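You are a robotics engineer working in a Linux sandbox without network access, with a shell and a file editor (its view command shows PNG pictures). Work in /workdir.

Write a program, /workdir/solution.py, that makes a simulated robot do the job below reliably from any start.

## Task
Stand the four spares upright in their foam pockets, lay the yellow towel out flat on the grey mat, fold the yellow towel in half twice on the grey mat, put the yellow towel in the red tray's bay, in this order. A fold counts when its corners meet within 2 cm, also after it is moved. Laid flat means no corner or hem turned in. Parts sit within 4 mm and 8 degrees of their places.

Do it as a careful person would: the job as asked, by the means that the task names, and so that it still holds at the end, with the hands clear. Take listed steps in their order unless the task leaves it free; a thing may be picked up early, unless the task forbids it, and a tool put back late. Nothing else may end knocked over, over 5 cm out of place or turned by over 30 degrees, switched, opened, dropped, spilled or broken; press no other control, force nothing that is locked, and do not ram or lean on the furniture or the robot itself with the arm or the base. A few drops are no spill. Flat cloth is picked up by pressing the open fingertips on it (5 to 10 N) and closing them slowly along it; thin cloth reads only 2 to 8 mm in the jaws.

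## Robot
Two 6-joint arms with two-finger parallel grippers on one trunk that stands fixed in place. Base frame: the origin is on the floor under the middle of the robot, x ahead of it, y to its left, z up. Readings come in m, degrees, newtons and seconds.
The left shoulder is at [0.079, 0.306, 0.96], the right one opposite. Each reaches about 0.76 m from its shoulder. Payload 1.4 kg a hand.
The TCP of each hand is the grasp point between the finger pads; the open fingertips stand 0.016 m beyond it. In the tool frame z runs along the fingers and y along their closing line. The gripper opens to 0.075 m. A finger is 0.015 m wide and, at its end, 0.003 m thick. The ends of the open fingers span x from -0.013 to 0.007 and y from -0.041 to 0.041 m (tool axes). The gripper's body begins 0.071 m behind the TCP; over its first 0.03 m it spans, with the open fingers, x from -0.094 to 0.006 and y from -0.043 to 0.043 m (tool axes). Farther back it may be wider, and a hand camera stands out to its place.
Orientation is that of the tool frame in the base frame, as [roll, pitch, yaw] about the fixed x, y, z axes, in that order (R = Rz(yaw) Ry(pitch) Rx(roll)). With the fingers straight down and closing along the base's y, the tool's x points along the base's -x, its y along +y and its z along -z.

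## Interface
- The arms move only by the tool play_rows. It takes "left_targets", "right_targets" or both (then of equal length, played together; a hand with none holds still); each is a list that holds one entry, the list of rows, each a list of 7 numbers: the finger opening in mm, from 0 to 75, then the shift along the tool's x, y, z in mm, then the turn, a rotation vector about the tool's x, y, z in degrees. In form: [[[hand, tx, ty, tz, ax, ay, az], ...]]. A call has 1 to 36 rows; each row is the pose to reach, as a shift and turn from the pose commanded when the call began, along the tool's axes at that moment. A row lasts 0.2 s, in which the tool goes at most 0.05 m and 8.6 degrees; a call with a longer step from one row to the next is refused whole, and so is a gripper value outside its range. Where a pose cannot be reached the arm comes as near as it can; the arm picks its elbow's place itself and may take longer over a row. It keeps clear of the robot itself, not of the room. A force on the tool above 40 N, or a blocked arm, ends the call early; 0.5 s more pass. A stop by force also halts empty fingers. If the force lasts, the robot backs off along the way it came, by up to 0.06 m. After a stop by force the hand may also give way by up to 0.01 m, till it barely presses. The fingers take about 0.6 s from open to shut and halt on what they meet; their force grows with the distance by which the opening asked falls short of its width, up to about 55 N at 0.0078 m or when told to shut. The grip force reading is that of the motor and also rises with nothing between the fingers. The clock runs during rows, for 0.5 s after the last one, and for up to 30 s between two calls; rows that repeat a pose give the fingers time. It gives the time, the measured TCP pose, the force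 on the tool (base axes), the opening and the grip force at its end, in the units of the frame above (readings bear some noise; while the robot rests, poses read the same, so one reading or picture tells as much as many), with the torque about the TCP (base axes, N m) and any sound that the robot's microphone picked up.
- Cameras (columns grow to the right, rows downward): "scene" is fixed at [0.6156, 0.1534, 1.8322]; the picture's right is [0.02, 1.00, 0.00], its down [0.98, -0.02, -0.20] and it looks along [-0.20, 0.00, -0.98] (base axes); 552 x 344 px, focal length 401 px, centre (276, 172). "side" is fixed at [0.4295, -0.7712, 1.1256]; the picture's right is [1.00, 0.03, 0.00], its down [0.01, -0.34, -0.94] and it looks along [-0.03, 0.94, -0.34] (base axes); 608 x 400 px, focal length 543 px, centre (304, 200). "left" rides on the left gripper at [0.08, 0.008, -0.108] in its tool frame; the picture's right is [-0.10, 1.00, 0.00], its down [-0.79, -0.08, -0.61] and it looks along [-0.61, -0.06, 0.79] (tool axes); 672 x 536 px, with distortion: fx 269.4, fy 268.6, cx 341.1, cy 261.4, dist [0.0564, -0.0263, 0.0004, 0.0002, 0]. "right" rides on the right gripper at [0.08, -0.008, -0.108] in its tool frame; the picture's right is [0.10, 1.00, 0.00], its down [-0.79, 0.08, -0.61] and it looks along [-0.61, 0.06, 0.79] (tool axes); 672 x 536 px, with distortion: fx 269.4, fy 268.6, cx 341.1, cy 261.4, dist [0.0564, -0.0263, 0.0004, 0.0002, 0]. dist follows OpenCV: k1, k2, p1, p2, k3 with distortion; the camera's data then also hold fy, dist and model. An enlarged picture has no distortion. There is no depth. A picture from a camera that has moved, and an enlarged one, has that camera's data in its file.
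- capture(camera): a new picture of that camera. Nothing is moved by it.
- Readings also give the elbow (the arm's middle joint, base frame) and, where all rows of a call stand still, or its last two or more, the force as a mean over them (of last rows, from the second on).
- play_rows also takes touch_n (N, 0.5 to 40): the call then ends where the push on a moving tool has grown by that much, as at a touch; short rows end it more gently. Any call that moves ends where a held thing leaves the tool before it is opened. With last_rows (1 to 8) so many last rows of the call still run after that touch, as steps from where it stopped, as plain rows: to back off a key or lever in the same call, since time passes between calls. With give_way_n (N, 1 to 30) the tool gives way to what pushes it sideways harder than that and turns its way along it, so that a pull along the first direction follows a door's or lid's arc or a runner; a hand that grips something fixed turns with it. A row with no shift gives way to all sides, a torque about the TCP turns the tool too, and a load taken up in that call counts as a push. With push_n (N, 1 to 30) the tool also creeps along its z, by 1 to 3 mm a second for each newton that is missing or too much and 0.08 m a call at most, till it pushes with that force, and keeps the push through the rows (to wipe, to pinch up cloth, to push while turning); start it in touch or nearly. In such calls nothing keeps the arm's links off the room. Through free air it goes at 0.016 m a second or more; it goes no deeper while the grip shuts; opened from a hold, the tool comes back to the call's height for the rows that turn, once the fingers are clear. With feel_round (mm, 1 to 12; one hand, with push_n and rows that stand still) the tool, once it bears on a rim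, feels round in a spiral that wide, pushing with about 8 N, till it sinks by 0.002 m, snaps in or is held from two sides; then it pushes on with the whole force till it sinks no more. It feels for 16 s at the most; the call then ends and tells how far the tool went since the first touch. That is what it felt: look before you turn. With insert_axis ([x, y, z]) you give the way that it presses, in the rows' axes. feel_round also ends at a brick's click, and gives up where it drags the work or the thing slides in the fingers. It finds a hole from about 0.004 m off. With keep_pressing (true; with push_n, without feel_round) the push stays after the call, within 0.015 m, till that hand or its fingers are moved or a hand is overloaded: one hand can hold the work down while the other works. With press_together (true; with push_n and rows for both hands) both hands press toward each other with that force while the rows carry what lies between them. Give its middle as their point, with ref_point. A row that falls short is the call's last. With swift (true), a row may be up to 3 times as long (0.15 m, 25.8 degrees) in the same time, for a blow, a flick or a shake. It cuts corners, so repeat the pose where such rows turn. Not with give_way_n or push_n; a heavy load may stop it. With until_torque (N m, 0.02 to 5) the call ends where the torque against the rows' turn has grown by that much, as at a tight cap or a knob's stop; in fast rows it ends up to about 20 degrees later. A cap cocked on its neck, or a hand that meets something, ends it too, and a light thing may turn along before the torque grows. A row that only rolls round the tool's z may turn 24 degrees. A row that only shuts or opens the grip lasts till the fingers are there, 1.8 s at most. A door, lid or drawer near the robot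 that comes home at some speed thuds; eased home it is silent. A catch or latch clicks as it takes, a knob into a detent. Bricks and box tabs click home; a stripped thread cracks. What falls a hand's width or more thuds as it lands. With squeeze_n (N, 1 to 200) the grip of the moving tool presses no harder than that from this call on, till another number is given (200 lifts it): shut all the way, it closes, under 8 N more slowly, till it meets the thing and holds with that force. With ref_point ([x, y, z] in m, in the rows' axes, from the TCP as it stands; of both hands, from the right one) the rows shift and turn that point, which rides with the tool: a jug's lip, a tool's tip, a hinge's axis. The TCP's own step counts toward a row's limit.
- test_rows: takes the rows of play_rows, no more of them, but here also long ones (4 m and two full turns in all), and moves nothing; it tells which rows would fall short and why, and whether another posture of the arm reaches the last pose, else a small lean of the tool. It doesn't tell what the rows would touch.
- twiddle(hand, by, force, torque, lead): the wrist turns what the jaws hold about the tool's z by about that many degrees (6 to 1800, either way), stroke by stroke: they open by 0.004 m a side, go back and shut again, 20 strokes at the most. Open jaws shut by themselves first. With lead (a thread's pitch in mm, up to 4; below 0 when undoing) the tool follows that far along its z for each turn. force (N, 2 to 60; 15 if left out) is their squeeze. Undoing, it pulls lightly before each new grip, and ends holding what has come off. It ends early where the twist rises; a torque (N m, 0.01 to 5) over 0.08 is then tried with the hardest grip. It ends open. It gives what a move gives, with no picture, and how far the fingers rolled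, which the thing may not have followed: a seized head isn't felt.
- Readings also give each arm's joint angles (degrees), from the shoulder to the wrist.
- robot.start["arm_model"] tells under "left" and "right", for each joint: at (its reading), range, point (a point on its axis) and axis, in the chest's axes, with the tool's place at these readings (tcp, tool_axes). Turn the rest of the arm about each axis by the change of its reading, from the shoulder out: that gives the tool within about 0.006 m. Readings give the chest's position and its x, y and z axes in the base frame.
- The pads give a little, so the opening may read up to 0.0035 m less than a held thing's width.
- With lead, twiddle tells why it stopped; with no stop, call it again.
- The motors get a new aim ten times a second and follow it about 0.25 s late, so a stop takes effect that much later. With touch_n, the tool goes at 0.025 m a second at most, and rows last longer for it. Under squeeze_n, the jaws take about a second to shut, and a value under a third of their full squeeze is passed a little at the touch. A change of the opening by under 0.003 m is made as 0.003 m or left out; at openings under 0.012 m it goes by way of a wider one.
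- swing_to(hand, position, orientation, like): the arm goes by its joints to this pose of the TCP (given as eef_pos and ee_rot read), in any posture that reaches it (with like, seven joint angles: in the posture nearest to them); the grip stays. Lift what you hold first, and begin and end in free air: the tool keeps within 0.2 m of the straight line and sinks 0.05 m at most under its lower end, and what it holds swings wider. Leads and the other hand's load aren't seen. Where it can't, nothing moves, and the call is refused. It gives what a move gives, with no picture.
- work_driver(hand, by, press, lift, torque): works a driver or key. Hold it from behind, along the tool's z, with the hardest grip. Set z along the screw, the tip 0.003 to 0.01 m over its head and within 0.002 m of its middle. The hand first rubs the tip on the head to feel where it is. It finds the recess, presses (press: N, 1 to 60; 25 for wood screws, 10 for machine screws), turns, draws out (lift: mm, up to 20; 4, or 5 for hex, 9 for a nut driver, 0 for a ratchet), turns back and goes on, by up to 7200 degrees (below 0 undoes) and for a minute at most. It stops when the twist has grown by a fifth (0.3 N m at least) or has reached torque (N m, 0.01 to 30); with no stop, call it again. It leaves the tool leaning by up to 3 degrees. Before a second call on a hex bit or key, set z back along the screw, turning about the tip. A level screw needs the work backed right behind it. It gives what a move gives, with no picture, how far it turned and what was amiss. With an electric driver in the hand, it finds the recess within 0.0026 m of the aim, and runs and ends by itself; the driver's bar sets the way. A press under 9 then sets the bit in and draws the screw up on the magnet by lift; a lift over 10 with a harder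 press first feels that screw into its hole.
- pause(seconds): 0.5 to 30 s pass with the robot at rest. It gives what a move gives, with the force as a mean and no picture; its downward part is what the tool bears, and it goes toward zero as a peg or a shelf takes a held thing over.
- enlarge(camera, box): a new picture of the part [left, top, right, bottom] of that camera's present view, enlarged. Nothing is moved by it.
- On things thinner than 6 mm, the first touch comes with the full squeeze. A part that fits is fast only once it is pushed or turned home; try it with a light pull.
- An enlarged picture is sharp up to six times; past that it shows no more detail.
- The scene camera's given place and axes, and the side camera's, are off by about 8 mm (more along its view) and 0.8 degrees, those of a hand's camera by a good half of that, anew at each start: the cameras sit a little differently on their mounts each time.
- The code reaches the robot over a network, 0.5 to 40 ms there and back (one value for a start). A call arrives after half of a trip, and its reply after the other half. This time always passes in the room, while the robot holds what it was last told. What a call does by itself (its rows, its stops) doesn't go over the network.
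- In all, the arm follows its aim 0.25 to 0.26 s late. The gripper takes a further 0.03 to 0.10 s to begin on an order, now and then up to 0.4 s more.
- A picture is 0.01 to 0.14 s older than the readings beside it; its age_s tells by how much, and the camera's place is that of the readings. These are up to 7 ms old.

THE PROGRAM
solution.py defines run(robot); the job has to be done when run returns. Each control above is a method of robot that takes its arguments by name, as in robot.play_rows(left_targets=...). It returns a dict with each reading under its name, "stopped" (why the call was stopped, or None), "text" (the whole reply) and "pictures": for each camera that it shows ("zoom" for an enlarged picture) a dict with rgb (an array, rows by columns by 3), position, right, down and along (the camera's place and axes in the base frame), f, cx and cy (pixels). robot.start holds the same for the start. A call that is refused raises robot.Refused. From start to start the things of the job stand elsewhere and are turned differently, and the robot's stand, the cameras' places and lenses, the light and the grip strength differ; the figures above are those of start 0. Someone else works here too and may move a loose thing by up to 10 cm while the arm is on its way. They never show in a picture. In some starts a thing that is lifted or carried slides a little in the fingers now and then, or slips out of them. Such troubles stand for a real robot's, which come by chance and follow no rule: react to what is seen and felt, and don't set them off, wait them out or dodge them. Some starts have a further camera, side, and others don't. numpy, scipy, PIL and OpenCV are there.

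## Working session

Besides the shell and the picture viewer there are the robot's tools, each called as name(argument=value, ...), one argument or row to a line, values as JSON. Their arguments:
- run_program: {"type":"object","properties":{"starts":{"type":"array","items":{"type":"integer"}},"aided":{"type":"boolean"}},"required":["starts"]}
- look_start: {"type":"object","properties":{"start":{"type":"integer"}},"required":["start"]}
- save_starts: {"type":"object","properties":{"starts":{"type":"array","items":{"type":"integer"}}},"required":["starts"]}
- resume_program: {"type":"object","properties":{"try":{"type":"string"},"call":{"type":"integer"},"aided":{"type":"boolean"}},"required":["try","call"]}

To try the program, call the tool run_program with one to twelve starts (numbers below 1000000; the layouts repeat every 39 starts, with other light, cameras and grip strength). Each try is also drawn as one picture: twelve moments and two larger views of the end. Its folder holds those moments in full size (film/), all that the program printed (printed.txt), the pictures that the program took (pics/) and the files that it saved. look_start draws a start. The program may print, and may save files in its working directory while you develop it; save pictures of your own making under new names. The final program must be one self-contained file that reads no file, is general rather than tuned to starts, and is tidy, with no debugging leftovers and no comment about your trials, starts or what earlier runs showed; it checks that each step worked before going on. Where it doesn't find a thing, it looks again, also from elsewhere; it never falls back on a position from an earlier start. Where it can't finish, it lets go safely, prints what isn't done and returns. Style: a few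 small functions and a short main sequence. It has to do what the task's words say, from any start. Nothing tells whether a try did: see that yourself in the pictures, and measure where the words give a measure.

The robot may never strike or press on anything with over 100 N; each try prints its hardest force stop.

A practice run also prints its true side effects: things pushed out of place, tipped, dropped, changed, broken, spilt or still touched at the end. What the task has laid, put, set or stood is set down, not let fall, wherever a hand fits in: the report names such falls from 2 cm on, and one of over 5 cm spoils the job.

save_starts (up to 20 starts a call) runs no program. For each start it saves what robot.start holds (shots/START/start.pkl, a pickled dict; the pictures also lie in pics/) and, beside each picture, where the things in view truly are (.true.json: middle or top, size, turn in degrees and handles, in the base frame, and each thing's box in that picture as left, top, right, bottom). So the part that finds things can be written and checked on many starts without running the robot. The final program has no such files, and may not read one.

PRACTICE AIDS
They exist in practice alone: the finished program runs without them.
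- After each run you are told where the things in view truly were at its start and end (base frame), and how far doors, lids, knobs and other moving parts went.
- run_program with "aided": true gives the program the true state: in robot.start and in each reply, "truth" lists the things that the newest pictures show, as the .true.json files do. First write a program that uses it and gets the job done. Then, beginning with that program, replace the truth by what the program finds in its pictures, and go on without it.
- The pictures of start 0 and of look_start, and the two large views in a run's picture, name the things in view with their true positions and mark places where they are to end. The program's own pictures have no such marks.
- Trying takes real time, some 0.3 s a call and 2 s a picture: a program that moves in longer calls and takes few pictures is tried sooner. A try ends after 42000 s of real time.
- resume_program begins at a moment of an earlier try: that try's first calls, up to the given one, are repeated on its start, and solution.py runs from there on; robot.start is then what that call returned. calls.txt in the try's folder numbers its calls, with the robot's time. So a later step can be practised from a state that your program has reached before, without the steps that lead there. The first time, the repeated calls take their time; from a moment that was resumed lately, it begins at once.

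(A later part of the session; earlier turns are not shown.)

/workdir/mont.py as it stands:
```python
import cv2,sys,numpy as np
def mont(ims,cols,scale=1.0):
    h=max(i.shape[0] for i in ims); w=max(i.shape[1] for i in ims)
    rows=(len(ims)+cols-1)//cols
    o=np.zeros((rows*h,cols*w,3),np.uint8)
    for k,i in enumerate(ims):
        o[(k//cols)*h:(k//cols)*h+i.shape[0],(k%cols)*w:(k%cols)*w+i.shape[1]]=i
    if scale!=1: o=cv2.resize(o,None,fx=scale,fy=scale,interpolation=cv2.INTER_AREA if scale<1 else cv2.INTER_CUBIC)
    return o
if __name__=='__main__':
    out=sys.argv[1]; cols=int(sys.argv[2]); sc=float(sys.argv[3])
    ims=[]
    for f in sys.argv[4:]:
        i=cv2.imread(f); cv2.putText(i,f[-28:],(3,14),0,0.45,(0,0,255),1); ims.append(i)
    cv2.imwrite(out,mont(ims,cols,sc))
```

```bash
cd /workdir; cat src/h_outline.py src/i_cloth.py
```

```text
# ---------------------------------------------------------------- the towel's outline

TOWEL_SIZE = (0.275, 0.37)
LAYER = 0.003


class Corner:
    """A point of the outline, the two edges that leave it, and how far it is from a crisp right angle."""

    def __init__(self, point, edges, flaw):
        self.point, self.edges, self.flaw = point, edges, flaw
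        self.inward = unit(edges[0] + edges[1])


class Outline:
    """The outline of the towel in a view, as points every 2 mm, anticlockwise.

    Where an arm cuts it in pieces, it is that of the largest or of the one that is near a given point."""

    def __init__(self, view, height=TABLE + LAYER, near=None):
        mask = cv2.morphologyEx((view.classes == YELLOW).astype(np.uint8), cv2.MORPH_OPEN, np.ones((3, 3)))
        mask = cv2.resize(cv2.GaussianBlur(mask * 255, (0, 0), 0.7), None, fx=3, fy=3)
        contours = cv2.findContours((mask > 128).astype(np.uint8), cv2.RETR_EXTERNAL, cv2.CHAIN_APPROX_NONE)[0]
        if not contours:
            raise Trouble("the towel is not in view")
        largest = max(map(cv2.contourArea, contours))
        pixels = min(((c[:, 0] - 1) / 3 for c in contours if cv2.contourArea(c) >= (1 if near is None else 0.1) * largest),
                     key=lambda piece: near is None or norm(piece.mean(0) - view.project(near)))
        ring = ndimage.gaussian_filter1d(view.on_level(pixels, height), 2, axis=0, mode="wrap")
        area = np.cross(ring, np.roll(ring, -1, 0))[:, 2].sum() / 2
        ring, self.area = ring[::int(np.sign(area))], abs(area)
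        way = np.r_[0, np.cumsum(np.linalg.norm(np.diff(ring, axis=0), axis=1))]
        self.points = np.transpose([np.interp(np.arange(0, way[-1], 0.002), way, c) for c in ring.T])
        self.view, self.centre = view, self.points.mean(0)

    def corners(self):
        """The outline's jutting points, the crispest first."""
        def edge(sign):
            near, middle, far = (np.roll(self.points, -sign * k, 0) for k in (3, 11, 20))
            along = (far - near) / np.linalg.norm(far - near, axis=1, keepdims=True).clip(1e-6)
            return along, sum(np.abs(np.cross(along, p - near)[:, 2]) for p in (middle, self.points))

        (ahead, bend_ahead), (behind, bend_behind) = edge(1), edge(-1)
        angle = np.arctan2(np.cross(ahead, behind)[:, 2], (ahead * behind).sum(1)) % (2 * np.pi)
        flaw = np.abs(angle - np.pi / 2) / 0.3 + (bend_ahead + bend_behind) / 0.006
        best = (flaw == ndimage.minimum_filter1d(flaw, 21, mode="wrap")) & (angle < 2.6)
        found = [Corner(self.points[i], (ahead[i], behind[i]), flaw[i]) for i in np.flatnonzero(best)]
        return sorted(found, key=lambda corner: corner.flaw)

    def bulk(self, point):
        """How much of the ground round a point the towel covers."""
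        near = level_grid(point, (0.2, 0.2), 0.005)
        near = near[np.linalg.norm(near - point, axis=2) < 0.1]
        return np.mean(self.view.classes_at(self.view.project(near)) == YELLOW)

    def tip(self, outward):
        return self.points[(self.points @ outward).argmax()]

    def nearest(self, point):
        return self.points[np.linalg.norm(self.points - point, axis=1).argmin()]

    def box(self):
        """The smallest rectangle round the outline, with its first axis nearest to x."""
        centre, size, degrees = cv2.minAreaRect(self.points[:, :2].astype(np.float32) * 1000)
        quarters = round(degrees / 90)
        size = np.roll(size, quarters) / 1000
        return Rect([*np.divide(centre, 1000), self.centre[2]], np.radians(degrees - 90 * quarters), size)

    def exposure(self, corner, edge):
        """How much of the hem that leaves a corner along this edge can be followed in the picture, from 0 to 1."""
        along, aside = np.arange(0.02, 0.2, 0.002), np.arange(-22, 23) * 0.001
        grid = corner.point + along[:, None, None] * edge + aside[None, :, None] * np.cross(Z, edge)
        tone = self.view.sample(self.view.tone, self.view.project(grid))
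        shade = ndimage.gaussian_filter(tone[..., 2] + 0.3 * tone[..., 1], (2.5, 0.5))
        line, step = np.abs(shade - ndimage.median_filter(shade, (1, 13))), np.abs(np.gradient(shade, axis=1))
        total = -300 * np.abs(aside)
        for i, evidence in enumerate(np.minimum(np.maximum(line, 2 * step) / 0.07, 1)):
            total = evidence + (np.maximum(total, ndimage.maximum_filter1d(total, 3) - 0.3) if i % 2 else total)
        return total.max() / len(along)


def bright_edges(shade):
    """For each cell, how clearly the shade rises across some line that runs from it along the second axis."""
    rise = ndimage.maximum_filter1d(np.gradient(shade, axis=0), 3, axis=0).clip(0, 0.05) / 0.05
    return np.max([np.mean([np.roll(rise, (-round(slope * k), -k), (0, 1)) for k in range(2, 30)], 0)
                   for slope in np.linspace(-0.3, 0.3, 13)], 0)


def stacked_corners(view, corner, a, b, layers):
    """The layers' corners that show near a corner of a folded towel, from which its edges run along a and b.

    These are the steps of the outline, and the innermost wedge that is brighter than what lies under it."""
    steps = np.arange(-20, 85) * 0.001
    grid = corner + (2 * layers * LAYER + 0.002) * Z + steps[:, None, None] * a + steps[None, :, None] * b
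    yellow = cv2.GaussianBlur(view.rgb @ np.float32([1, 1, -1]), (0, 0), 1).clip(10)
    shade = ndimage.gaussian_filter(np.log(view.sample(yellow, view.project(grid))), 0.6)
    clear = np.minimum(bright_edges(shade), bright_edges(shade.T).T)[:72, :72]
    wedges = grid[:72, :72][(clear >= min(0.7, 0.9 * clear.max())) & (clear == ndimage.maximum_filter(clear, 5))]
    outline = Outline(view, corner[2] + 2 * LAYER)
    return [max(wedges, key=lambda point: point @ (a + b)) - 0.0015 * (a + b)] + [
        outline.tip(-a * share - b * (1 - share)) for share in (0.3, 0.5, 0.7)]


# ---------------------------------------------------------------- taking cloth

INSET = 0.014  # how far from a corner its hem is pinched


def leaning(R, toward, lean):
    """A hand that is turned so that its fingers point this much more toward a level direction."""
    return turn(np.cross(toward, Z) * lean) @ R


class Pinch:
    """A way to take a hem: one finger on the mat outside it, the other pressing on the cloth, tab beyond it.

    The hand's camera is to point to the side of camera if it can. In a steady pinch the hand follows the
    closing, so that the pressing finger keeps its place; on several layers it also leans over as it closes,
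    so that the other finger stays on the mat and gets under them all."""

    def __init__(self, rig, hand, hem, inward, camera=None, layers=1, tab=0.024, steady=False, cost=0.0):
        arm, gap = rig.arm[hand], P["gap"] if steady else 0.011
        self.hand, self.layers, self.tab, self.steady, self.cost = hand, layers, tab, steady, np.inf
        self.inward, self.thickness = unit(at_height(inward, 0)), layers * LAYER + P["loose"] * (layers > 1)
        self.hem, self.scoop = at_height(hem, rig.terrain.at(hem + 0.01 * self.inward)), P["scoop"] * (layers > 1)
        camera, ways = arm.base - self.hem if camera is None else camera, []
        for closing in (self.inward, -self.inward):
            wrong_side = hand_down(closing)[:, 0] @ camera < 0
            for pitch, lean in itertools.product(np.arange(-5, 6) * 0.14, (0, 0.1, 0.2, -0.1)[:4 - (layers > 1)]):
                price = cost + abs(pitch) + 3 * abs(lean) + wrong_side
                ways.append((price, closing, pitch, lean + np.arctan2(self.thickness, tab + gap)))
        for price, self.closing, self.pitch, self.lean in sorted(ways, key=first):
            self.opening = (tab + gap) / np.cos(self.lean)
            pose = self.pose()
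            room = rig.terrain.gaps(placed(pose, hand_points(round(self.opening, 3))), 0.005).min()
            if room > -0.006 and arm.reaches(pose) and arm.reaches((pose[0] + 0.02 * (self.inward + Z), pose[1]), 0.06):
                self.cost = price
                break

    def pose(self, width=1.0):
        """The hand's pose when the fingers have closed to this width."""
        width = np.clip(width, max(0.006, self.thickness), self.opening) if self.steady else self.opening
        lean = max(self.lean, min(np.arcsin(self.thickness / width), self.scoop))
        up = max(np.sin(lean) * width / 2, self.thickness - np.sin(lean) * width / 2) + abs(np.sin(self.pitch)) * 0.008
        return (self.hem + self.inward * (self.tab - np.cos(lean) * width / 2) + up * Z,
                leaning(hand_down(self.closing, self.pitch), self.inward, lean))

    def check(self, view):
        """Makes sure by the hand's view that the towel is still there; a steady pinch takes its hem from it."""
        steps = np.arange(-0.025, 0.025, 0.0005)
        yellow = view.classes_at(view.project(self.hem + LAYER * Z + np.outer(steps, self.inward))) == YELLOW
        note("   hem", round(steps[yellow.argmax()] * 1000, 1), yellow.mean().round(2))  #dbg
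        if not yellow.any() or self.steady and yellow.all():
            raise Trouble("the towel is not where it was seen")
        if self.steady and abs(steps[yellow.argmax()]) < 0.012:
            self.hem = self.hem + steps[yellow.argmax()] * self.inward


def hem_pinch(rig, hand, corner, edge, **options):
    """The pinch of one of a corner's edges, close to the corner."""
    inward = corner.inward - edge * (corner.inward @ edge)
    return Pinch(rig, hand, corner.point + INSET * edge, inward, **options)


def corner_pinch(rig, hand, corner):
    """The easiest way for this hand to take the corner."""
    ways = [Pinch(rig, hand, corner.point, corner.inward, tab=0.03)]
    if ways[0].cost > 0.3:
        ways += [hem_pinch(rig, hand, corner, edge, cost=0.15) for edge in corner.edges]
    return min(ways, key=lambda pinch: pinch.cost)


def holds_cloth(arm, layers=1):
    """Whether the fingers are shut on that many layers, which give by 0.02 mm for each newton."""
    return arm.opening == 0 and arm.width + 2e-5 * arm.squeeze > {1: 0.002, 2: 0.00415, 4: 0.0081}[layers]


def check_hold(rig, hands):
    if not all(holds_cloth(rig.arm[hand]) for hand in hands):
        raise Trouble("the towel is not in the fingers")


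def close_on_cloth(rig, pinches):
    """Presses the open fingers down and closes them slowly, with a push for the finger that rubs on the mat."""
    steps = int((max(pinch.opening for pinch in pinches) - 0.014) / 0.004) + 1
    press = np.r_[0.5, 0.85, 0.9, 0.9, np.linspace(0.9, 1.1, steps + 4)] * P["press"]
    push = np.r_[0, 0, 0, 0, [P["push"]] * (steps + 4)]
    paths, openings, forces = {}, {}, {}
    for pinch in pinches:
        arm = rig.arm[pinch.hand]
        lower = min(0, (arm.pose[0] - pinch.pose()[0])[2]) - 0.0015
        widths = np.r_[[pinch.opening] * 4, np.linspace(pinch.opening, 0.014, steps + 1), 0, 0, 0]
        paths[pinch.hand] = [arm.true.solve(raised(pinch.pose(w), lower), arm.q, arm.true.safe) for w in widths]
        openings[pinch.hand] = widths
        forces[pinch.hand] = np.outer(push * (pinch.layers > 1), pinch.inward) - np.outer(press, Z)
    rig.play(paths, openings, forces)
    rig.grip(list(paths), 0.0, squeeze_n=200)


def undo(rig, *pinches):
    """Opens pinches the way they were closed, so that the cloth lies down where it is, and lifts the hands."""
    rig.move({pinch.hand: raised(pinch.pose(0), P["undo"]) for pinch in pinches}, step=0.012)
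    glance(rig, "placed")  #dbg
    paths, openings = {}, {}
    for pinch in pinches:
        arm, openings[pinch.hand] = rig.arm[pinch.hand], np.linspace(0.014, pinch.opening + 0.004, 8)
        paths[pinch.hand] = [arm.true.solve(raised(pinch.pose(width), P["undo"]), arm.q, arm.true.safe)
                             for width in openings[pinch.hand]]
    rig.play(paths, openings)
    if LOOKS: rig.look(pinches[0].hand); glance(rig, "opened")  #dbg
    rig.lift(list(paths), 0.055, step=0.02)


def reach_for(rig, pinches):
    """Brings the open fingers down on the hems, and makes sure that nothing holds them up on the way."""
    def above(height):
        return {pinch.hand: raised(pinch.pose(), height) for pinch in pinches}

    for pinch in pinches:
        rig.arm[pinch.hand].opening = pinch.opening
        note("pinch", pinch.hand, rel(rig, pinch.hem), pinch.inward, round(pinch.cost, 2), pinch.steady, pinch.tab, "pitch", round(np.degrees(pinch.pitch)), "lean", round(np.degrees(pinch.lean)))  #dbg
    rig.travel(above(0.06), squeeze_n=200)
    for pinch in pinches:
        pinch.check(rig.look(pinch.hand))
    for height, step in ((0.016, 0.02), (0.0, 0.007)):
        rig.move(above(height), step)
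        rig.settle(above(height), 0.006 if height else 1, 1)
        if any(norm(rig.arm[hand].pose[0] - goal[0]) > 0.012 + (height == 0) * 0.006 for hand, goal in above(height).items()):
            rig.lift(list(above(0)), 0.04)
            raise Trouble("the hand did not get to the towel's hem")


def take(rig, *pinches):
    """Carries out pinches and lifts the cloth a little."""
    if any(pinch.cost == np.inf for pinch in pinches):
        raise Trouble("the towel's hem cannot be reached")
    reach_for(rig, pinches)
    if LOOKS and pinches[0].steady: [rig.look(p.hand) for p in pinches]  #dbg
    try:
        close_on_cloth(rig, pinches)
        if pinches[0].steady: glance(rig, "closed")  #dbg
        lifted = {p.hand: (rig.arm[p.hand].pose[0] + 0.03 * Z + 0.012 * p.inward, p.pose(0)[1]) for p in pinches}
        rig.move(lifted, step=0.015)
        note("   held", [(rig.arm[p.hand].width, rig.arm[p.hand].squeeze) for p in pinches])  #dbg
        if not all(holds_cloth(rig.arm[pinch.hand], pinch.layers) for pinch in pinches):
            raise Trouble("the pinch missed the towel or one of its layers")
    except Trouble:
        undo(rig, *pinches)
        raise


def carry(rig, ways, step=0.03):
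    rig.move(ways, step)
    check_hold(rig, ways)


def let_go(rig, outward):
    """Opens the hands by and by as they go up and outward, so that the ends that they held lie down."""
    rig.grip(list(outward), max(rig.arm[hand].width for hand in outward) + 0.013)
    ways = {}
    for hand, direction in outward.items():
        p, R = rig.arm[hand].pose[0], rig.arm[hand].aim[1]
        back = unit(Z + max(0.0, direction @ R[:, 2] / R[2, 2]) * direction)
        ways[hand] = [(p + out * direction + up * back, R) for out, up in P["away"]]
    rig.move({hand: way[0] for hand, way in ways.items()}, step=0.015)
    rig.move({hand: way[1:] for hand, way in ways.items()}, step=0.015, opening=P["wide"])


def put_down(rig):
    """Lowers whatever part of the towel is still held onto the middle of the mat, and lets go."""
    holding = [hand for hand in HANDS if holds_cloth(rig.arm[hand])]
    for hand in holding[:1]:
        rig.grip([OTHER[hand]], 0.03)
        rig.park([OTHER[hand]])
        (p, R), middle = rig.arm[hand].pose, work_centre(rig) - 0.03 * X
        rig.move({hand: [(at_height(p, max(p[2], TABLE + 0.3)), R), (middle - 0.08 * SIDE[hand] * Y + 0.42 * Z, R),
                         (middle + 0.12 * SIDE[hand] * Y + 0.025 * Z, R)]})
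        rig.missed.append(at_height(rig.arm[hand].pose[0] + 0.01 * SIDE[hand] * Y, TABLE))
        let_go(rig, {hand: SIDE[hand] * Y})


def work_centre(rig):
    """Where the towel is to lie: on the mat, between the tray and the board, as near the robot as there is room."""
    bench = rig.bench
    near = max(0.30, bench.mat.corners()[:, 0].min() + 0.02)
    right, left = bench.tray.corners()[:, 1].max(), bench.board.corners()[:, 1].min()
    y = max((right + left) / 2, min(right + 0.055 + TOWEL_SIZE[1] / 2, left - 0.012 - TOWEL_SIZE[1] / 2))
    return np.array([near + TOWEL_SIZE[0] / 2, y, TABLE])


def see_towel(rig, free=HANDS, near=None):
    """Parks the free hands and finds the towel's outline, in a view that holds all of it."""
    rig.park(free)
    view = rig.overview(work_centre(rig) - 0.03 * X, 0.27)
    outline = Outline(view, near=near) if np.mean(view.classes == YELLOW) > 0.01 else None
    if not outline or not view.holds(view.project(outline.points), 3).all():
        outline = Outline(rig.overview(Outline(rig.overview(work_centre(rig), 0.55)).box().centre, 0.27), near=near)
    report(rig, outline)  #dbg
    return outline
```

```bash
cd /workdir; cat src/j_towel.py src/k_folds.py src/l_main.py
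```

```text
# ---------------------------------------------------------------- spreading the towel

DIAGONAL = norm(TOWEL_SIZE)
APART = 0.26  # the least distance at which the hands work together


def try_pinches(rig, corner, *pinches):
    rig.missed.append(corner.point)
    take(rig, *pinches)
    rig.missed.clear()


def loose_corners(box):
    """Where the folds of this program leave the towel's corners, as signs along the axes of its box."""
    return [(1, 1), (1, -1)] if box.size.max() > 0.3 else [(np.sign(box.size[1] - box.size[0]), 1)]


def take_any_corner(rig, outline):
    """Takes the crisp, loose corner that juts out most and has been missed least; returns the hand."""
    box = outline.box()
    folded = 0.86 * np.prod(box.size) < outline.area < 0.65 * np.prod(TOWEL_SIZE)

    def rank(corner):
        closed = folded and tuple(np.sign(box.local(corner.point)[:2])) not in loose_corners(box)
        return misses(rig, corner.point), closed, corner.flaw + 20 * outline.bulk(corner.point)

    for corner in sorted(outline.corners()[:8], key=rank):
        pinch = min((corner_pinch(rig, hand, corner) for hand in HANDS), key=lambda way: way.cost)
        if pinch.cost < np.inf:
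            try_pinches(rig, corner, pinch)
            return pinch.hand
    raise Trouble("no corner of the towel can be reached")


def take_second_corner(rig, holder, choose, outline=None, near=None):
    """While one hand holds the towel, the other takes the corner that choose finds; tells whether it did."""
    for _ in range(2):
        corner = choose(outline or see_towel(rig, [OTHER[holder]], near))
        if not corner or norm((corner.point - rig.arm[holder].pose[0])[:2]) < APART:
            break
        try:
            take(rig, corner_pinch(rig, OTHER[holder], corner))
            return True
        except Trouble as trouble:
            note("TROUBLE", trouble)  #dbg
            check_hold(rig, [holder])
            outline = None
    note("TROUBLE no second corner")  #dbg
    return False


def take_lowest_corner(rig, holder):
    """Hangs the towel from one hand, trails its lowest corner on the mat, and takes that with the other."""
    arm, way = rig.arm[holder], unit({"left": [0.15, 0.31, 0], "right": [0.22, -0.26, 0]}[holder])
    start = work_centre(rig) - 0.09 * X - 0.14 * SIDE[holder] * Y
    start[1] += SIDE[holder] * max(0.0, norm((start - arm.base)[:2]) - 0.62) * 1.2
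    R = hand_down(way * SIDE[holder])

    def lowest(outline):
        return min(outline.corners(), key=lambda corner: corner.point @ way + 0.015 * min(corner.flaw, 4))

    rig.park([OTHER[holder]])
    for length in (DIAGONAL, 0.37):
        rise = [(at_height(arm.pose[0], max(arm.pose[0][2], TABLE + 0.15)), arm.aim[1]),
                (at_height(work_centre(rig), TABLE + 0.35), R), (start + (length + 0.015) * Z, R)]
        carry(rig, {holder: rise}, step=0.04)
        trail = ((0.08, 0.04), (0.2, 0.13), (0.36, 0.31))
        carry(rig, {holder: [(start + ahead * way + (length - down) * Z, R) for ahead, down in trail]})
        outline = see_towel(rig, [], start)
        note("trail", round(length, 2), round((arm.pose[0] - lowest(outline).point) @ way, 3), round(lowest(outline).flaw, 1))  #dbg
        if (arm.pose[0] - lowest(outline).point) @ way > APART:
            break
    return take_second_corner(rig, holder, lowest, outline, start)


def long_hem(outline, end):
    """The corner whose long hem runs to this end of the towel's diagonal, with that hem's exposure."""
    found = []
    for corner in outline.corners():
        line = at_height(end - corner.point, 0)
        edge = max(corner.edges, key=lambda e: e @ line)
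        if corner.flaw < 3.5 and 0.26 < norm(line) < 0.41 and edge @ unit(line) > 0.86 and line[0] > 0.07:
            found.append((outline.exposure(corner, edge), corner))
    note("hems", end, [(round(float(s), 2), c.point[:2].round(3).tolist()) for s, c in found])  #dbg
    return max(found, key=first, default=(0.7, None))


def take_upper_flap(rig, line):
    """Lays down the towel that hangs by its diagonal, and changes one grip for the corner of the upper flap.

    Returns the hand that kept its grip, and whether the other has the corner."""
    line.lay(0.2, 0.055, lean=0.35)
    outline = see_towel(rig, [])
    holder = max(HANDS, key=lambda hand: long_hem(outline, rig.arm[hand].pose[0])[0])
    rig.grip([OTHER[holder]], 0.03)
    return holder, take_second_corner(rig, holder, lambda seen: long_hem(seen, rig.arm[holder].pose[0])[1])


def take_long_side(rig, outline):
    """Takes both ends of a long side if the towel lies nearly open; tells whether it did."""
    corners, pairs = outline.corners() if outline.area > 0.65 * np.prod(TOWEL_SIZE) else [], []
    for a, b in itertools.permutations(corners, 2):
        line = a.point - b.point
        if line[1] > 0.15 and -0.07 < norm(line) - TOWEL_SIZE[1] < 0.02 and misses(rig, a.point) < 2:
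            along = {"left": max(a.edges, key=lambda e: -e @ line), "right": max(b.edges, key=lambda e: e @ line)}
            if min(-along["left"] @ unit(line), along["right"] @ unit(line)) > 0.88:
                pinches = [hem_pinch(rig, hand, corner, along[hand], camera=-along[hand])
                           for hand, corner in zip(HANDS, (a, b))]
                pairs.append((a.flaw + b.flaw + 3 * sum(pinch.cost for pinch in pinches), a, pinches))
    cost, corner, pinches = min(pairs, key=first, default=(np.inf, None, None))
    if cost < 12:
        try_pinches(rig, corner, *pinches)
    return cost < 12


class Line:
    """The towel hanging from both hands, pulled taut between them."""

    def __init__(self, rig):
        self.rig, self.centre = rig, work_centre(rig) - TOWEL_SIZE[0] / 2 * X
        line = rig.arm["left"].pose[0] - rig.arm["right"].pose[0]
        square = turn(Z * (np.pi / 2 - bearing(line)))
        closings = {hand: unit(at_height(square @ rig.arm[hand].aim[1][:, 1], 0)) for hand in HANDS}
        self.turns = {hand: hand_down(c[0] * X if abs(c[0]) > 0.42 else c) for hand, c in closings.items()}
        self.span, top = max(0.22, norm(line) - 0.02), TOWEL_SIZE[0] + 0.02
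        rising = {hand: (at_height(arm.pose[0], max(arm.pose[0][2], TABLE + 0.12)), arm.aim[1])
                  for hand, arm in rig.arm.items()}
        carry(rig, {hand: [rising[hand], self.pose(hand, -0.02, top)] for hand in HANDS})
        while self.span < DIAGONAL and self.gap() > self.span - 0.011:
            self.span += 0.022
            carry(rig, {hand: self.pose(hand, -0.02, top) for hand in HANDS})
        note("stretch", round(self.span, 3), round(self.gap(), 3), [np.degrees(bearing(R[:, 1])).round() for R in self.turns.values()])  #dbg
        self.span = self.gap() - 0.003

    def gap(self):
        return norm(self.rig.arm["left"].pose[0] - self.rig.arm["right"].pose[0])

    def pose(self, hand, ahead, height, lean=0.0):
        place = self.centre + [ahead, SIDE[hand] * self.span / 2, height]
        return place, turn(-SIDE[hand] * lean * X) @ self.turns[hand]

    def lay(self, depth, end_height, lean=0.0):
        """Draws the hands away from the robot and down, so that cloth of this depth settles behind them."""
        way = [(-0.05, depth + 0.02), (0.01, depth - 0.015), (0.55 * depth, 0.48 * depth),
               (depth - 0.02, 0.022 + end_height, lean), (depth, end_height, lean)]
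        carry(self.rig, {hand: [self.pose(hand, *point) for point in way] for hand in HANDS})


def find_long_side(rig, holder):
    """From a hold anywhere on the towel, works on until the hands hold a long side; returns its line."""
    failures = 0
    for _ in range(6):
        taken = take_lowest_corner(rig, holder)
        line = taken and Line(rig)
        if taken and line.span > 0.39:
            holder, taken = take_upper_flap(rig, line)
            line = taken and Line(rig)
            if taken and 0.29 < line.span < 0.385:
                return line
        if not taken:
            failures += 1
            if failures == 2:
                break
        elif 0.325 < line.span < 0.385:
            return line
        else:
            rig.grip([holder], 0.03)
            holder = OTHER[holder]
    raise Trouble("no long side of the towel was found")


def spread_towel(rig, outline):
    """Hangs the towel up by a long side and lays it out on the mat."""
    line = Line(rig) if take_long_side(rig, outline) else find_long_side(rig, take_any_corner(rig, outline))
    line.lay(TOWEL_SIZE[0] - 0.02, 0.008)
    let_go(rig, {hand: X for hand in HANDS})


def lies_flat(rig, outline):
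    """Whether the towel shows as its full rectangle, with four crisp corners and square to the robot."""
    box, corners = outline.box(), outline.corners()[:4]
    missing = max(min(norm(corner.point - point) for corner in corners) for point in box.corners())
    note("flat?", box.size, round(np.degrees(box.yaw), 1), round(outline.area / np.prod(TOWEL_SIZE), 3), round(missing, 4), [round(float(c.flaw), 1) for c in corners], rig.bench.mat.outside(outline.points).max().round(4), box.centre - work_centre(rig))  #dbg
    return (outline.area > 0.98 * np.prod(TOWEL_SIZE) and missing < 0.014 and corners[-1].flaw < 1.7
            and abs(box.yaw) < 0.14 and np.abs(box.size - TOWEL_SIZE - 0.006).max() < 0.014)


# ---------------------------------------------------------------- folding and stowing

def lay_over(rig, goals, across, layers):
    """Carries the held cloth across in an arch and lets go of it at the goals.

    The fingers come to point back along the cloth, so that its hem is not bent up."""
    ways, ends, reach, lean = {}, {}, P["reach%d" % layers], P["lean%d" % layers]
    for hand, (b, R) in goals.items():
        a = b - max(reach, (b - rig.arm[hand].pose[0]) @ across) * across
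        arch = [(a + (b - a) * along + reach * up * Z, leaning(R, -across, lean * min(1, 1.4 * along)))
                for along, up in P["arch%d" % layers]]
        ways[hand] = [pose for pose in arch if (pose[0] - rig.arm[hand].pose[0]) @ across > 0]
        ends[hand] = b + P["end%d" % layers] * Z, leaning(R, -across, lean)
    carry(rig, ways, step=0.025)
    glance(rig, "arched")  #dbg
    for hand in goals:
        rig.look(hand)
    carry(rig, ends, step=0.01)
    rig.settle(ends, 0.004, 1)
    glance(rig, "placed"); note("   lean", [np.degrees(np.arcsin(-rig.arm[h].pose[1][:, 2] @ across)).round() for h in ends])  #dbg
    let_go(rig, {hand: across for hand in ends})
    glance(rig, "let go")  #dbg


def slide(rig, way):
    """Presses the left hand's fingertips on the towel and slides it along."""
    rig.travel({"left": raised(way[0], 0.045)})
    rig.move({"left": way[0]}, step=0.012)
    glance(rig, "pressed")  #dbg
    rig.move({"left": way[1:]}, step=0.018, forces={"left": -P["patn"] * Z})
    if LOOKS: rig.look("left"); glance(rig, "slid")  #dbg
    rig.lift(["left"], 0.05, step=0.02)


def fold_away(rig, outline):
    """Lifts the near long side, draws the towel toward the robot, and lays that side on the far one."""
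    ahead, left, _ = outline.box().axes.T
    near = {hand: outline.tip(SIDE[hand] * left - ahead) for hand in HANDS}
    pinches = [Pinch(rig, hand, outline.nearest(near[hand] - INSET * SIDE[hand] * left), ahead, SIDE[hand] * left,
                     tab=P["tab1"][hand], steady=True) for hand in HANDS]
    take(rig, *pinches)
    span = norm(rig.arm["left"].pose[0] - rig.arm["right"].pose[0])
    drawn = np.array([max(0.24, rig.bench.mat.corners()[:, 0].min() - 0.045), work_centre(rig)[1], TABLE + 0.14])
    turns = {pinch.hand: hand_down(X * np.sign(pinch.closing[0])) for pinch in pinches}
    carry(rig, {hand: [(drawn + [out, SIDE[hand] * span / 2, 0], turns[hand]) for out in (0.07, 0)] for hand in HANDS},
          step=0.025)
    outline, goals = Outline(rig.overview(work_centre(rig) - 0.08 * X, 0.24)), {}
    glance(rig, "drawn")  #dbg
    ends = {hand: outline.tip(SIDE[hand] * Y + 1.5 * X) for hand in HANDS}
    if abs(norm(ends["left"] - ends["right"]) - TOWEL_SIZE[1] - 0.006) > 0.02:
        raise Trouble("the towel's far corners are not in view")
    left = unit(ends["left"] - ends["right"])
    ahead, middle = np.cross(left, Z), at_height((ends["left"] + ends["right"]) / 2, TABLE)
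    for hand in HANDS:
        goal = middle + (SIDE[hand] * (span / 2 + 0.002) + P["shear"]) * left - P["short1"][hand] * ahead
        goals[hand] = goal, turn(Z * bearing(ahead)) @ turns[hand]
        note("FOLD", hand, "start", rel(rig, near[hand]), "end", rel(rig, ends[hand]), "b", rel(rig, goal), "w", rig.arm[hand].width)  #dbg
    lay_over(rig, goals, ahead, 1)
    return list(ends.values())


def fold_across(rig, outline):
    """Folds the right end of the strip onto the left one, or first moves it away from the tray to make room."""
    ahead, left, _ = outline.box().axes.T
    start, end = (outline.nearest(outline.tip(ahead + side * left) - P["inset2"] * ahead) for side in (-1, 1))
    pinch = Pinch(rig, "left", start, left, layers=2, tab=P["tab2"], steady=True)
    if pinch.cost == np.inf:
        pinch = Pinch(rig, "left", start + 0.025 * left, left, layers=2)
        (p, R), rig.arm["left"].opening = pinch.pose(), pinch.opening
        return slide(rig, [(p, R), (p + 0.018 * left, R)])
    take(rig, pinch)
    goal = at_height(end, TABLE) - P["short2"] * left + P["aside2"] * ahead
    note("FOLD left start", rel(rig, start), "end", rel(rig, end), "b", rel(rig, goal), "w", rig.arm["left"].width, "VARIANT", P["inset2"], P["tab2"], P["aside2"])  #dbg
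    lay_over(rig, {"left": (goal, hand_down(pinch.closing))}, left, 2)
    return [outline.tip(ahead + left)]


def corner_hold(box):
    """The pose in which the open fingers rest on the folded towel, in line with its loose corner, in its frame."""
    diagonal = unit([*box.size, 0])
    return np.r_[box.size / 2, 4 * LAYER] - (P["pat"] + 0.0375) * diagonal, hand_down(-diagonal)


def turn_bundle(rig, outline):
    """Presses on the folded towel and slides it round, so that the right hand reaches its loose corners."""
    arm, box, bench = rig.arm["left"], outline.box(), rig.bench
    goal = Rect([max(0.27, bench.mat.corners()[:, 0].min() + 0.015) + BUNDLE[1] / 2,
                 bench.tray.corners()[:, 1].max() + 0.04 + BUNDLE[0] / 2, TABLE], bench.bay.yaw + np.pi / 2, BUNDLE)
    way = [compose((at_height(box.centre + (goal.centre - box.centre) * shift, TABLE - 0.002),
                    turn(Z * (box.yaw + (goal.yaw - box.yaw) * twist))), corner_hold(box))
           for shift, twist in ((0, 0), (0.25, 0), (0.5, 0.4), (0.75, 0.8), (1, 1))]
    arm.opening = 0.075
    slide(rig, [(p, turn(Z * np.pi) @ R) for p, R in way])


def stow(rig, outline):
    """Takes the folded towel by its four loose corners, hangs it over the bay and lays it in."""
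    box, bay = outline.box(), rig.bench.bay
    ahead, left, _ = box.axes.T
    hem = outline.nearest(outline.tip(left - ahead) - P["inset3"] * left)
    pinch = Pinch(rig, "right", hem, ahead, -left, layers=4, tab=P["tab3"], steady=True)
    take(rig, pinch)
    length = at_height(box.point(box.size[0] / 2, 0) - pinch.pose(0)[0], 0)

    def arc(points):
        p, R = pinch.pose(0)
        return {"right": [(p + along * length + up * norm(length) * Z, R) for along, up in points]}

    carry(rig, arc(P["lifting"]), step=0.025)
    spin = turn(Z * (bay.yaw - box.yaw))
    pinch.hem = bay.point(P["goal3"], 0) + spin @ at_height(pinch.hem - box.centre, 0)
    pinch.inward, pinch.closing, length = spin @ pinch.inward, spin @ pinch.closing, spin @ length
    carry(rig, arc(P["laying"][:1]), step=0.025)
    if LOOKS: rig.look("right"); glance(rig, "hanging")  #dbg
    carry(rig, arc(P["laying"][1:]), step=0.02)
    pinch.scoop = P["lean3"]
    undo(rig, pinch)
    glance(rig, "left")  #dbg
    pat = pinch.hem + (0.02 + pinch.opening / 2) * pinch.inward + 4 * LAYER * Z, hand_down(pinch.closing, pinch.pitch)
    rig.move({"right": [raised(pat, 0.04), raised(pat, 0.002)]}, step=0.012)
    glance(rig, "patted")  #dbg
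    rig.lift(["right"], 0.05, step=0.02)


# ---------------------------------------------------------------- the job

STRIP, BUNDLE = (0.141, 0.381), (0.144, 0.194)


def misfit(rig, box, signs, layers, covered):
    """How far apart the layers' corners lie at a corner of the towel's box, the covered ones included."""
    corner, (a, b) = box.point(*box.size * signs / 2), -box.axes.T[:2] * np.reshape(signs, (2, 1))
    corner[2] = BAY_FLOOR if rig.bench.bay.outside(corner) < 0 else TABLE
    points = stacked_corners(rig.overview(corner + 0.03 * (a + b), 0.08), corner, a, b, layers)
    seen = max(norm((p - q)[:2]) for p in points for q in points)  #dbg
    points += [point for point in covered if norm(point - corner) < 0.08]
    measured(rig, corner, layers, seen, points)  #dbg
    return max(norm((p - q)[:2]) for p in points for q in points)


def is_folded(rig, outline, size, covered, tolerance):
    """Whether the towel shows as a full rectangle of this size, whose loose corners meet."""
    box = outline.box()
    excess = np.sort(box.size) - size
    note("folded?", (excess * 1000).round(1), round(outline.area / np.prod(box.size), 3))  #dbg
    if excess.min() < -0.012 or excess.max() > tolerance or outline.area < 0.86 * np.prod(box.size):
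        return False
    loose = loose_corners(box)
    return all(misfit(rig, box, signs, 4 // len(loose), covered) < tolerance for signs in loose)


def next_step(rig, outline, steps, covered):
    """The step that the towel needs as it lies after these steps, or None if it is done."""
    last, tolerance = steps[-1], P["tolerance"] + 0.001 * steps.count(fold_away)
    if rig.bench.bay.outside(outline.points).max() < 0.004 and last is stow:
        return None if is_folded(rig, outline, BUNDLE, covered, tolerance + 0.003) else spread_towel
    if rig.bench.mat.outside(outline.points).max() < 0.003:
        if last in (fold_across, turn_bundle, stow) and is_folded(rig, outline, BUNDLE, covered, tolerance):
            return stow if outline.box().size[0] > outline.box().size[1] else turn_bundle
        if last in (fold_away, fold_across) and is_folded(rig, outline, STRIP, covered, tolerance):
            return fold_across
        if lies_flat(rig, outline):
            return fold_away
    return spread_towel


def map_for_cloth(rig):
    wide = rig.overview(rig.bench.mat.centre, 0.5)
    rig.bench.follow(wide)
    rig.terrain = Terrain(rig.bench, rig.spares).including(rig.spares)
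    rig.terrain.heap_up(wide, NAVY, 0.14)


def put_towel_away(rig):
    """Spreads, folds and stows the towel, and starts over where a look shows that a step has failed."""
    steps, covered = [None], []
    for _ in range(30):
        try:
            put_down(rig)
            outline = see_towel(rig)
            map_for_cloth(rig)
            step, covered = next_step(rig, outline, steps, covered), []
            inspect(rig, steps[-1], outline)  #dbg
            if step is None:
                return True
            if rig.t > LIMIT - 200 * (step is spread_towel and outline.area < 0.06) or step.__name__ == P.get("until"): return False  #dbg
            steps.append(spread_towel if steps[-3:] == [step] * 3 else step)
            note("STEP", steps[-1].__name__, rig.t)  #dbg
            covered = steps[-1](rig, outline) or []
        except Trouble as trouble:
            print("Trying again:", trouble)
            note("TROUBLE", rig.t, trouble)  #dbg
    return False


def clear_hands(rig):
    """Sets down what is still held, opens the hands and takes them aside."""
    with contextlib.suppress(Trouble):
        put_down(rig)
    with contextlib.suppress(Trouble):
        rig.grip(HANDS, 0.04)
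        rig.park()


def run(robot):
    rig, spares_stand, towel_stowed = Rig(robot), False, False
    try:
        rig.get_bearings()
        spares_stand = stand_spares(rig)
        towel_stowed = spares_stand and put_towel_away(rig)
        note("RESULT", spares_stand, towel_stowed, rig.t)  #dbg
        spares_stand = spares_stand and stand_spares(rig)
    except Trouble as trouble:
        print("Giving up:", trouble)
    finally:
        clear_hands(rig)
    if not spares_stand:
        print("Not done: not all four spares stand in their pockets.")
    if not towel_stowed:
        print("Not done: the towel does not lie folded in the bay.")
```

```bash
cd /workdir; cat dev/ctx.sh dev/show.py; grep -n "STOP\|plan \|SPARE\|TROUBLE" runs/030_start52/log.txt | sed -n 1,200p | tail -50 | cut -c1-250
```

```text
# usage: ctx.sh run pattern before after
sed -E 's/np.float64//g; s/, /,/g; s/ +/ /g; s/ dq=.*//' runs/$1/log.txt | grep -v -E "^ (look)" | grep -E -B$3 -A$4 "$2" | cut -c1-175
import sys,pickle,glob,cv2,numpy as np
sys.path[:0]=['/workdir']
from mont import mont
def show(d,ids,cols=4,size=400,out='v/a.png',gain=True):
    ims=[]
    for f in sorted(glob.glob(d+'/v*.pkl')):
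        n=int(f.split('/v')[-1][:3]); tag=f.split('_')[-1][:-4]
        if n in ids or tag in ids:
            k=pickle.load(open(f,'rb')); im=k['picture']['rgb'][...,::-1].copy()
            if gain: im=np.clip(im*min(3,230/np.percentile(im,99)),0,255).astype(np.uint8)
            im=cv2.resize(im,None,fx=size/im.shape[1],fy=size/im.shape[1],interpolation=cv2.INTER_AREA)
            cv2.putText(im,f"{d.split('start')[-1]}:{n} {tag} t={k['t']}",(3,14),0,0.45,(0,0,255),1); ims.append(im)
    return ims
if __name__=='__main__':
    cols=int(sys.argv[1]); size=int(sys.argv[2]); ims=[]
    for spec in sys.argv[3:]:
        d,ids=spec.split(':'); ids=[int(i) if i.isdigit() else i for i in ids.split(',')]
        ims+=show('runs/'+d,ids,size=size)
    cv2.imwrite('v/a.png',mont(ims,cols))
175:SPARE hold flux jar t=119.2 at [ 0.379 -0.215  0.759] tilt 0.6 seat [1.  0.8 1.7] False | true tilt 1 foot 0.743 err [ 1.3 -1.3 -0.6]
180:plan solder reel left stand price 0.03 tries 0 pick tilt 1 place tilt 0 open 0.020 [0.3685 0.0467 0.752 ] [0. 0. 1.]
187:SPARE approach solder reel t=131.9 at [0.353 0.381 0.761] tilt 0.6 seat [-23.9 542.7   3.1] False | true tilt 0 foot 0.744 err [ 0.3 -0.2  0.1]
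188:plan solder reel left stand price 0.06 tries 0 pick tilt 1 place tilt 0 open 0.020 [0.3685 0.0467 0.752 ] [0. 0. 1.]
196:SPARE hold solder reel t=139.5 at [0.353 0.38  0.782] tilt 0.5 seat [-23.7 541.5  23.9] False | true tilt 0 foot 0.766 err [ 0.5 -0.4 -1.1]
197:plan solder reel left stand price 0.00 tries 0 pick tilt 1 place tilt 0 open 0.021 [0.3685 0.0467 0.752 ] [0. 0. 1.]
203:SPARE hold solder reel t=143.4 at [0.369 0.05  0.772] tilt 0.2 seat [ -8.1 211.5  14.1] False | true tilt 1 foot 0.756 err [ 0.9  2.5 -0.9]
211:SPARE released solder reel t=147.5 at [0.368 0.046 0.752] tilt 0.7 seat [ -8.6 207.7  -5.9] False | true tilt 0 foot 0.735 err [-0.6  1.6  0.1]
212:plan solder reel right pocket price 0.06 tries 0 pick tilt 1 place tilt 0 open 0.020 [ 0.3769 -0.1614  0.758 ] [0. 0. 1.]
219:SPARE approach solder reel t=158.5 at [0.369 0.045 0.752] tilt 0.5 seat [ -8.3 206.7  -5.9] False | true tilt 0 foot 0.735 err [-0.4  0.6  0.1]
220:plan solder reel right pocket price 0.23 tries 0 pick tilt 1 place tilt 0 open 0.020 [ 0.3769 -0.1614  0.758 ] [0. 0. 1.]
228:SPARE hold solder reel t=164.1 at [0.365 0.04  0.765] tilt 0.3 seat [-11.8 201.6   6.6] False | true tilt 1 foot 0.748 err [ 0.1  1.6 -1.4]
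229:plan solder reel right pocket price 0.00 tries 0 pick tilt 1 place tilt 1 open 0.021 [ 0.3769 -0.1614  0.758 ] [0. 0. 1.]
235:SPARE hold solder reel t=167.6 at [ 0.382 -0.16   0.782] tilt 8.5 seat [ 5.2  1.8 23.8] False | true tilt 9 foot 0.763 err [ 0.6  1.6 -1.2]
242:SPARE hold solder reel t=172.5 at [ 0.378 -0.16   0.761] tilt 0.7 seat [1.4 1.2 2.6] False | true tilt 1 foot 0.744 err [ 0.8  2.  -1.4]
247:plan capacitor left stand price 0.66 tries 0 pick tilt 34 place tilt 56 open 0.020 [0.3685 0.0467 0.76  ] [0. 0. 1.]
249:STOP 181.0 stopped in row 6 (left hand): the arm was blocked; the commanded pose is now the measured one []
250:TROUBLE 181.0 a move was stopped
257:SPARE survey crimp box t=182.6 at [ 0.378 -0.272  0.757] tilt 0.0 seat [0.  1.7 0. ] True | true tilt 0 foot 0.741 err [0.8 1.3 0. ]
258:SPARE survey flux jar t=182.6 at [ 0.377 -0.214  0.758] tilt 0.0 seat [0.2 1.7 0. ] True | true tilt 0 foot 0.741 err [ 0.8  1.3 -0.3]
259:SPARE survey solder reel t=182.6 at [ 0.376 -0.16   0.758] tilt 0.0 seat [0.3 1.7 0. ] True | true tilt 0 foot 0.741 err [-0.2  1.3  0. ]
260:SPARE survey capacitor t=182.6 at [0.465 0.472 0.75 ] tilt 90.3 seat [ 86.3 799.2 -15.7] False | true tilt 90 foot 0.732 err [0.  0.6 0.3]
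261:plan capacitor left stand price 0.66 tries 0 pick tilt 34 place tilt 56 open 0.020 [0.3685 0.0468 0.76  ] [0. 0. 1.]
262:STOP 185.0 stopped in row 6 (left hand): the arm was blocked; the commanded pose is now the measured one []
263:TROUBLE 185.0 a move was stopped
270:SPARE survey crimp box t=186.4 at [ 0.378 -0.272  0.757] tilt 0.0 seat [0.  1.7 0. ] True | true tilt 0 foot 0.741 err [0.8 1.3 0. ]
271:SPARE survey flux jar t=186.4 at [ 0.377 -0.214  0.758] tilt 0.0 seat [0.1 1.7 0. ] True | true tilt 0 foot 0.741 err [ 0.8  1.3 -0.3]
272:SPARE survey solder reel t=186.4 at [ 0.376 -0.16   0.758] tilt 0.0 seat [0.3 1.7 0. ] True | true tilt 0 foot 0.741 err [-0.2  1.3  0. ]
273:SPARE survey capacitor t=186.4 at [0.465 0.47  0.753] tilt 92.9 seat [ 86.9 797.7 -13.2] False | true tilt 90 foot 0.732 err [ 0.6 -0.9  2.6]
274:plan capacitor left stand price 0.71 tries 0 pick tilt 37 place tilt 56 open 0.020 [0.3685 0.0468 0.76  ] [0. 0. 1.]
275:STOP 188.9 stopped in row 6 (left hand): the arm was blocked; the commanded pose is now the measured one []
276:TROUBLE 188.9 a move was stopped
283:SPARE survey crimp box t=190.2 at [ 0.378 -0.272  0.757] tilt 0.0 seat [0.  1.7 0. ] True | true tilt 0 foot 0.741 err [0.8 1.3 0. ]
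284:SPARE survey flux jar t=190.2 at [ 0.377 -0.214  0.758] tilt 0.0 seat [0.2 1.7 0. ] True | true tilt 0 foot 0.741 err [ 0.8  1.3 -0.3]
285:SPARE survey solder reel t=190.2 at [ 0.376 -0.16   0.758] tilt 0.0 seat [0.3 1.7 0. ] True | true tilt 0 foot 0.741 err [-0.2  1.3  0. ]
286:SPARE survey capacitor t=190.2 at [0.465 0.472 0.75 ] tilt 90.3 seat [ 86.2 799.3 -16. ] False | true tilt 90 foot 0.732 err [-0.1  0.8 -0. ]
287:plan capacitor left stand price 0.66 tries 0 pick tilt 34 place tilt 56 open 0.020 [0.3685 0.0468 0.76  ] [0. 0. 1.]
288:STOP 192.6 stopped in row 6 (left hand): the force on the tool passed its limit at 40 N (the readings are from after the stop); the commanded pose is now the measured one []
289:TROUBLE 192.6 a move was stopped
296:SPARE survey crimp box t=194.1 at [ 0.378 -0.272  0.757] tilt 0.0 seat [-0.   1.7  0. ] True | true tilt 0 foot 0.741 err [0.7 1.4 0. ]
297:SPARE survey flux jar t=194.1 at [ 0.377 -0.214  0.758] tilt 0.0 seat [0.1 1.7 0. ] True | true tilt 0 foot 0.741 err [ 0.8  1.4 -0.3]
298:SPARE survey solder reel t=194.1 at [ 0.376 -0.16   0.758] tilt 0.0 seat [0.3 1.7 0. ] True | true tilt 0 foot 0.741 err [-0.2  1.4  0. ]
299:SPARE survey capacitor t=194.1 at [0.465 0.472 0.75 ] tilt 90.3 seat [ 86.3 799.2 -15.8] False | true tilt 90 foot 0.732 err [-0.   0.7  0.2]
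300:plan capacitor left stand price 0.66 tries 0 pick tilt 34 place tilt 56 open 0.020 [0.3685 0.0467 0.76  ] [0. 0. 1.]
301:STOP 196.6 stopped in row 6 (left hand): the arm was blocked (forearm on something outside); the commanded pose is now the measured one []
302:TROUBLE 196.6 a move was stopped
309:SPARE survey crimp box t=197.9 at [ 0.378 -0.272  0.757] tilt 0.0 seat [0.  1.7 0. ] True | true tilt 0 foot 0.741 err [0.8 1.3 0. ]
310:SPARE survey flux jar t=197.9 at [ 0.377 -0.214  0.758] tilt 0.0 seat [0.1 1.7 0. ] True | true tilt 0 foot 0.741 err [ 0.8  1.3 -0.3]
311:SPARE survey solder reel t=197.9 at [ 0.376 -0.16   0.758] tilt 0.0 seat [0.3 1.7 0. ] True | true tilt 0 foot 0.741 err [-0.2  1.3  0. ]
312:SPARE survey capacitor t=197.9 at [0.465 0.472 0.75 ] tilt 90.3 seat [ 86.3 799.2 -15.7] False | true tilt 90 foot 0.732 err [-0.   0.6  0.3]
```

```bash
cd /workdir; sed -n 243,256p runs/030_start52/log.txt | cut -c1-260; ls runs/030_start52 | head -100 | tr '\n' ' '; ls runs/030_start52/film; grep -n "18[01]\.\|17[5-9]\." runs/030_start52/calls.txt | cut -c1-400; cat shots/52/pics/000_scene.true.json | head -c 3000
```

```text
   line 0.64 0.02 foam [ 0.1 -0.5  0.2]
TRIAL reel ok true 0.744 1 sq 30 dirtool -157 dirout -8 n 3 dz 6.5 off [1.8 1.7 2.4] tilt 0.6 yaw -30.7 slip 0.7
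   grip 173.6 [(0.0442, 0.1)] None
   t=175.4 right p=[ 0.3784 -0.1654  0.8064] e=[ 1.1 -0.3  0.1] r=[-0.2 -0.2  0. ] tilt=1 F=[ 0.2 -0.1 -2.4] w=0.0442 g=0.1 dq=[-0.   0.1 -0.1 -0.   0.2 -0. ]
plan capacitor left stand price 0.66 tries 0 pick tilt 34 place tilt 56 open 0.020 [0.3685 0.0467 0.76  ] [0. 0. 1.]
   t=179.4 right p=[ 0.2733 -0.3556  0.9823] e=[0.7 1.  2.3] r=[ 0.1 -0.5  0.4] tilt=0 F=[ 3.2 -0.5  1.2] w=0.0442 g=0.0 dq=[ 0.2 -0.3 -0.3  0.2 -0.2 -0.2]
STOP 181.0 stopped in row 6 (left hand): the arm was blocked; the commanded pose is now the measured one []
TROUBLE 181.0 a move was stopped
   t=182.6 left p=[0.1038 0.5239 0.9775] e=[-8.7 10.3 -2.5] r=[ 3.2 -0.4 -1.6] tilt=3 F=[1.3 1.9 1.6] w=0.0489 g=0.1 dq=[-1.8 -1.5  1.5 -3.3  0.4 -3.4]
   view 66 zoom
   view 67 zoom
survey foam [-0.1 -1.7 -0. ] 0.92
   view 68 zoom
   find capacitor [0.4648 0.4717 0.75  ] [(0, 0.06), (32, 0.68), (35, 0.75), (90, 1.86), (90, 1.1), (92, 1.85), (90, 1.09), (180, 0.76)]
calls.txt film film.png log.txt pics printed.txt solution.py v001_left.pkl v002_right.pkl v003_left.pkl v004_right.pkl v005_left.pkl v006_right.pkl v007_zoom.pkl v008_zoom.pkl v009_zoom.pkl v010_zoom.pkl v011_zoom.pkl v012_zoom.pkl v013_zoom.pkl v014_zoom.pkl v015_zoom.pkl v016_zoom.pkl v017_zoom.pkl v018_left.pkl v019_near.pkl v020_left.pkl v021_near.pkl v022_left.pkl v023_near.pkl v024_left.pkl v025_near.pkl v026_right.pkl v027_near.pkl v028_right.pkl v029_near.pkl v030_right.pkl v031_near.pkl v032_right.pkl v033_near.pkl v034_left.pkl v035_near.pkl v036_left.pkl v037_near.pkl v038_left.pkl v039_near.pkl v040_left.pkl v041_near.pkl v042_right.pkl v043_near.pkl v044_right.pkl v045_near.pkl v046_right.pkl v047_near.pkl v048_right.pkl v049_near.pkl v050_left.pkl v051_near.pkl v052_left.pkl v053_near.pkl v054_left.pkl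 v055_near.pkl v056_left.pkl v057_near.pkl v058_right.pkl v059_near.pkl v060_right.pkl v061_near.pkl v062_right.pkl v063_near.pkl v064_right.pkl v065_near.pkl v066_zoom.pkl v067_zoom.pkl v068_zoom.pkl v069_zoom.pkl v070_zoom.pkl v071_zoom.pkl v072_zoom.pkl v073_zoom.pkl v074_zoom.pkl v075_zoom.pkl v076_zoom.pkl v077_zoom.pkl v078_zoom.pkl v079_zoom.pkl v080_zoom.pkl 00_0s.png
01_9s.png
02_34s.png
03_52s.png
04_67s.png
05_78s.png
06_100s.png
07_114s.png
08_140s.png
09_158s.png
10_189s.png
11_200s.png
124:124 175.4 s play_rows
125:125 179.4 s play_rows
126:126 181.0 s play_rows
{"time_s": 0.0, "things": [{"name": "small solder reel", "centre": [0.363, 0.382, 0.761], "size": [0.036, 0.036, 0.034], "yaw": 0.0, "tilt": 0, "foot_top_z": [0.744, 0.778], "box": [331, 108, 343, 123]}, {"name": "flux jar", "centre": [0.354, 0.32, 0.761], "size": [0.042, 0.042, 0.034], "yaw": 161.0, "tilt": 0, "foot_top_z": [0.744, 0.778], "box": [314, 116, 328, 132]}, {"name": "crimp box", "centre": [0.597, 0.293, 0.757], "size": [0.028, 0.052, 0.032], "yaw": -68.0, "tilt": 18, "foot_top_z": [0.735, 0.779], "box": [357, 177, 378, 194]}, {"name": "white run capacitor", "centre": [0.476, 0.473, 0.75], "size": [0.03, 0.03, 0.056], "yaw": 4.0, "tilt": 90, "foot_top_z": [0.732, 0.767], "box": [371, 118, 389, 134]}, {"name": "yellow towel", "centre": [0.476, 0.071, 0.758], "corners": [[0.515, 0.187, 0.741], [0.397, 0.136, 0.745], [0.478, -0.076, 0.743], [0.512, -0.079, 0.738]], "top_z": 0.808, "own_corners": [[0.492, 0.158, 0.738], [0.549, 0.065, 0.739], [0.512, -0.079, 0.738], [0.528, 0.134, 0.765]], "lies_open": 0.26, "box": [245, 169, 323, 242]}, {"name": "grey mat", "top": [0.54, 0.085, 0.735], "size": [0.7, 0.45], "yaw": -90.0}, {"name": "red tray's bay", "top": [0.557, -0.245, 0.739], "size": [0.22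, 0.266], "yaw": -90.0}, {"name": "red call-out tray", "centre": [0.515, -0.245, 0.75], "size": [0.23, 0.36, 0.03], "yaw": -90.0, "tilt": 0, "foot_top_z": [0.735, 0.765], "box": [133, 205, 279, 344]}, {"name": "narrow spares board", "centre": [0.502, 0.365, 0.739], "size": [0.13, 0.32, 0.009], "yaw": -87.0, "tilt": 0, "foot_top_z": [0.735, 0.744], "box": [312, 107, 414, 201]}]}
```

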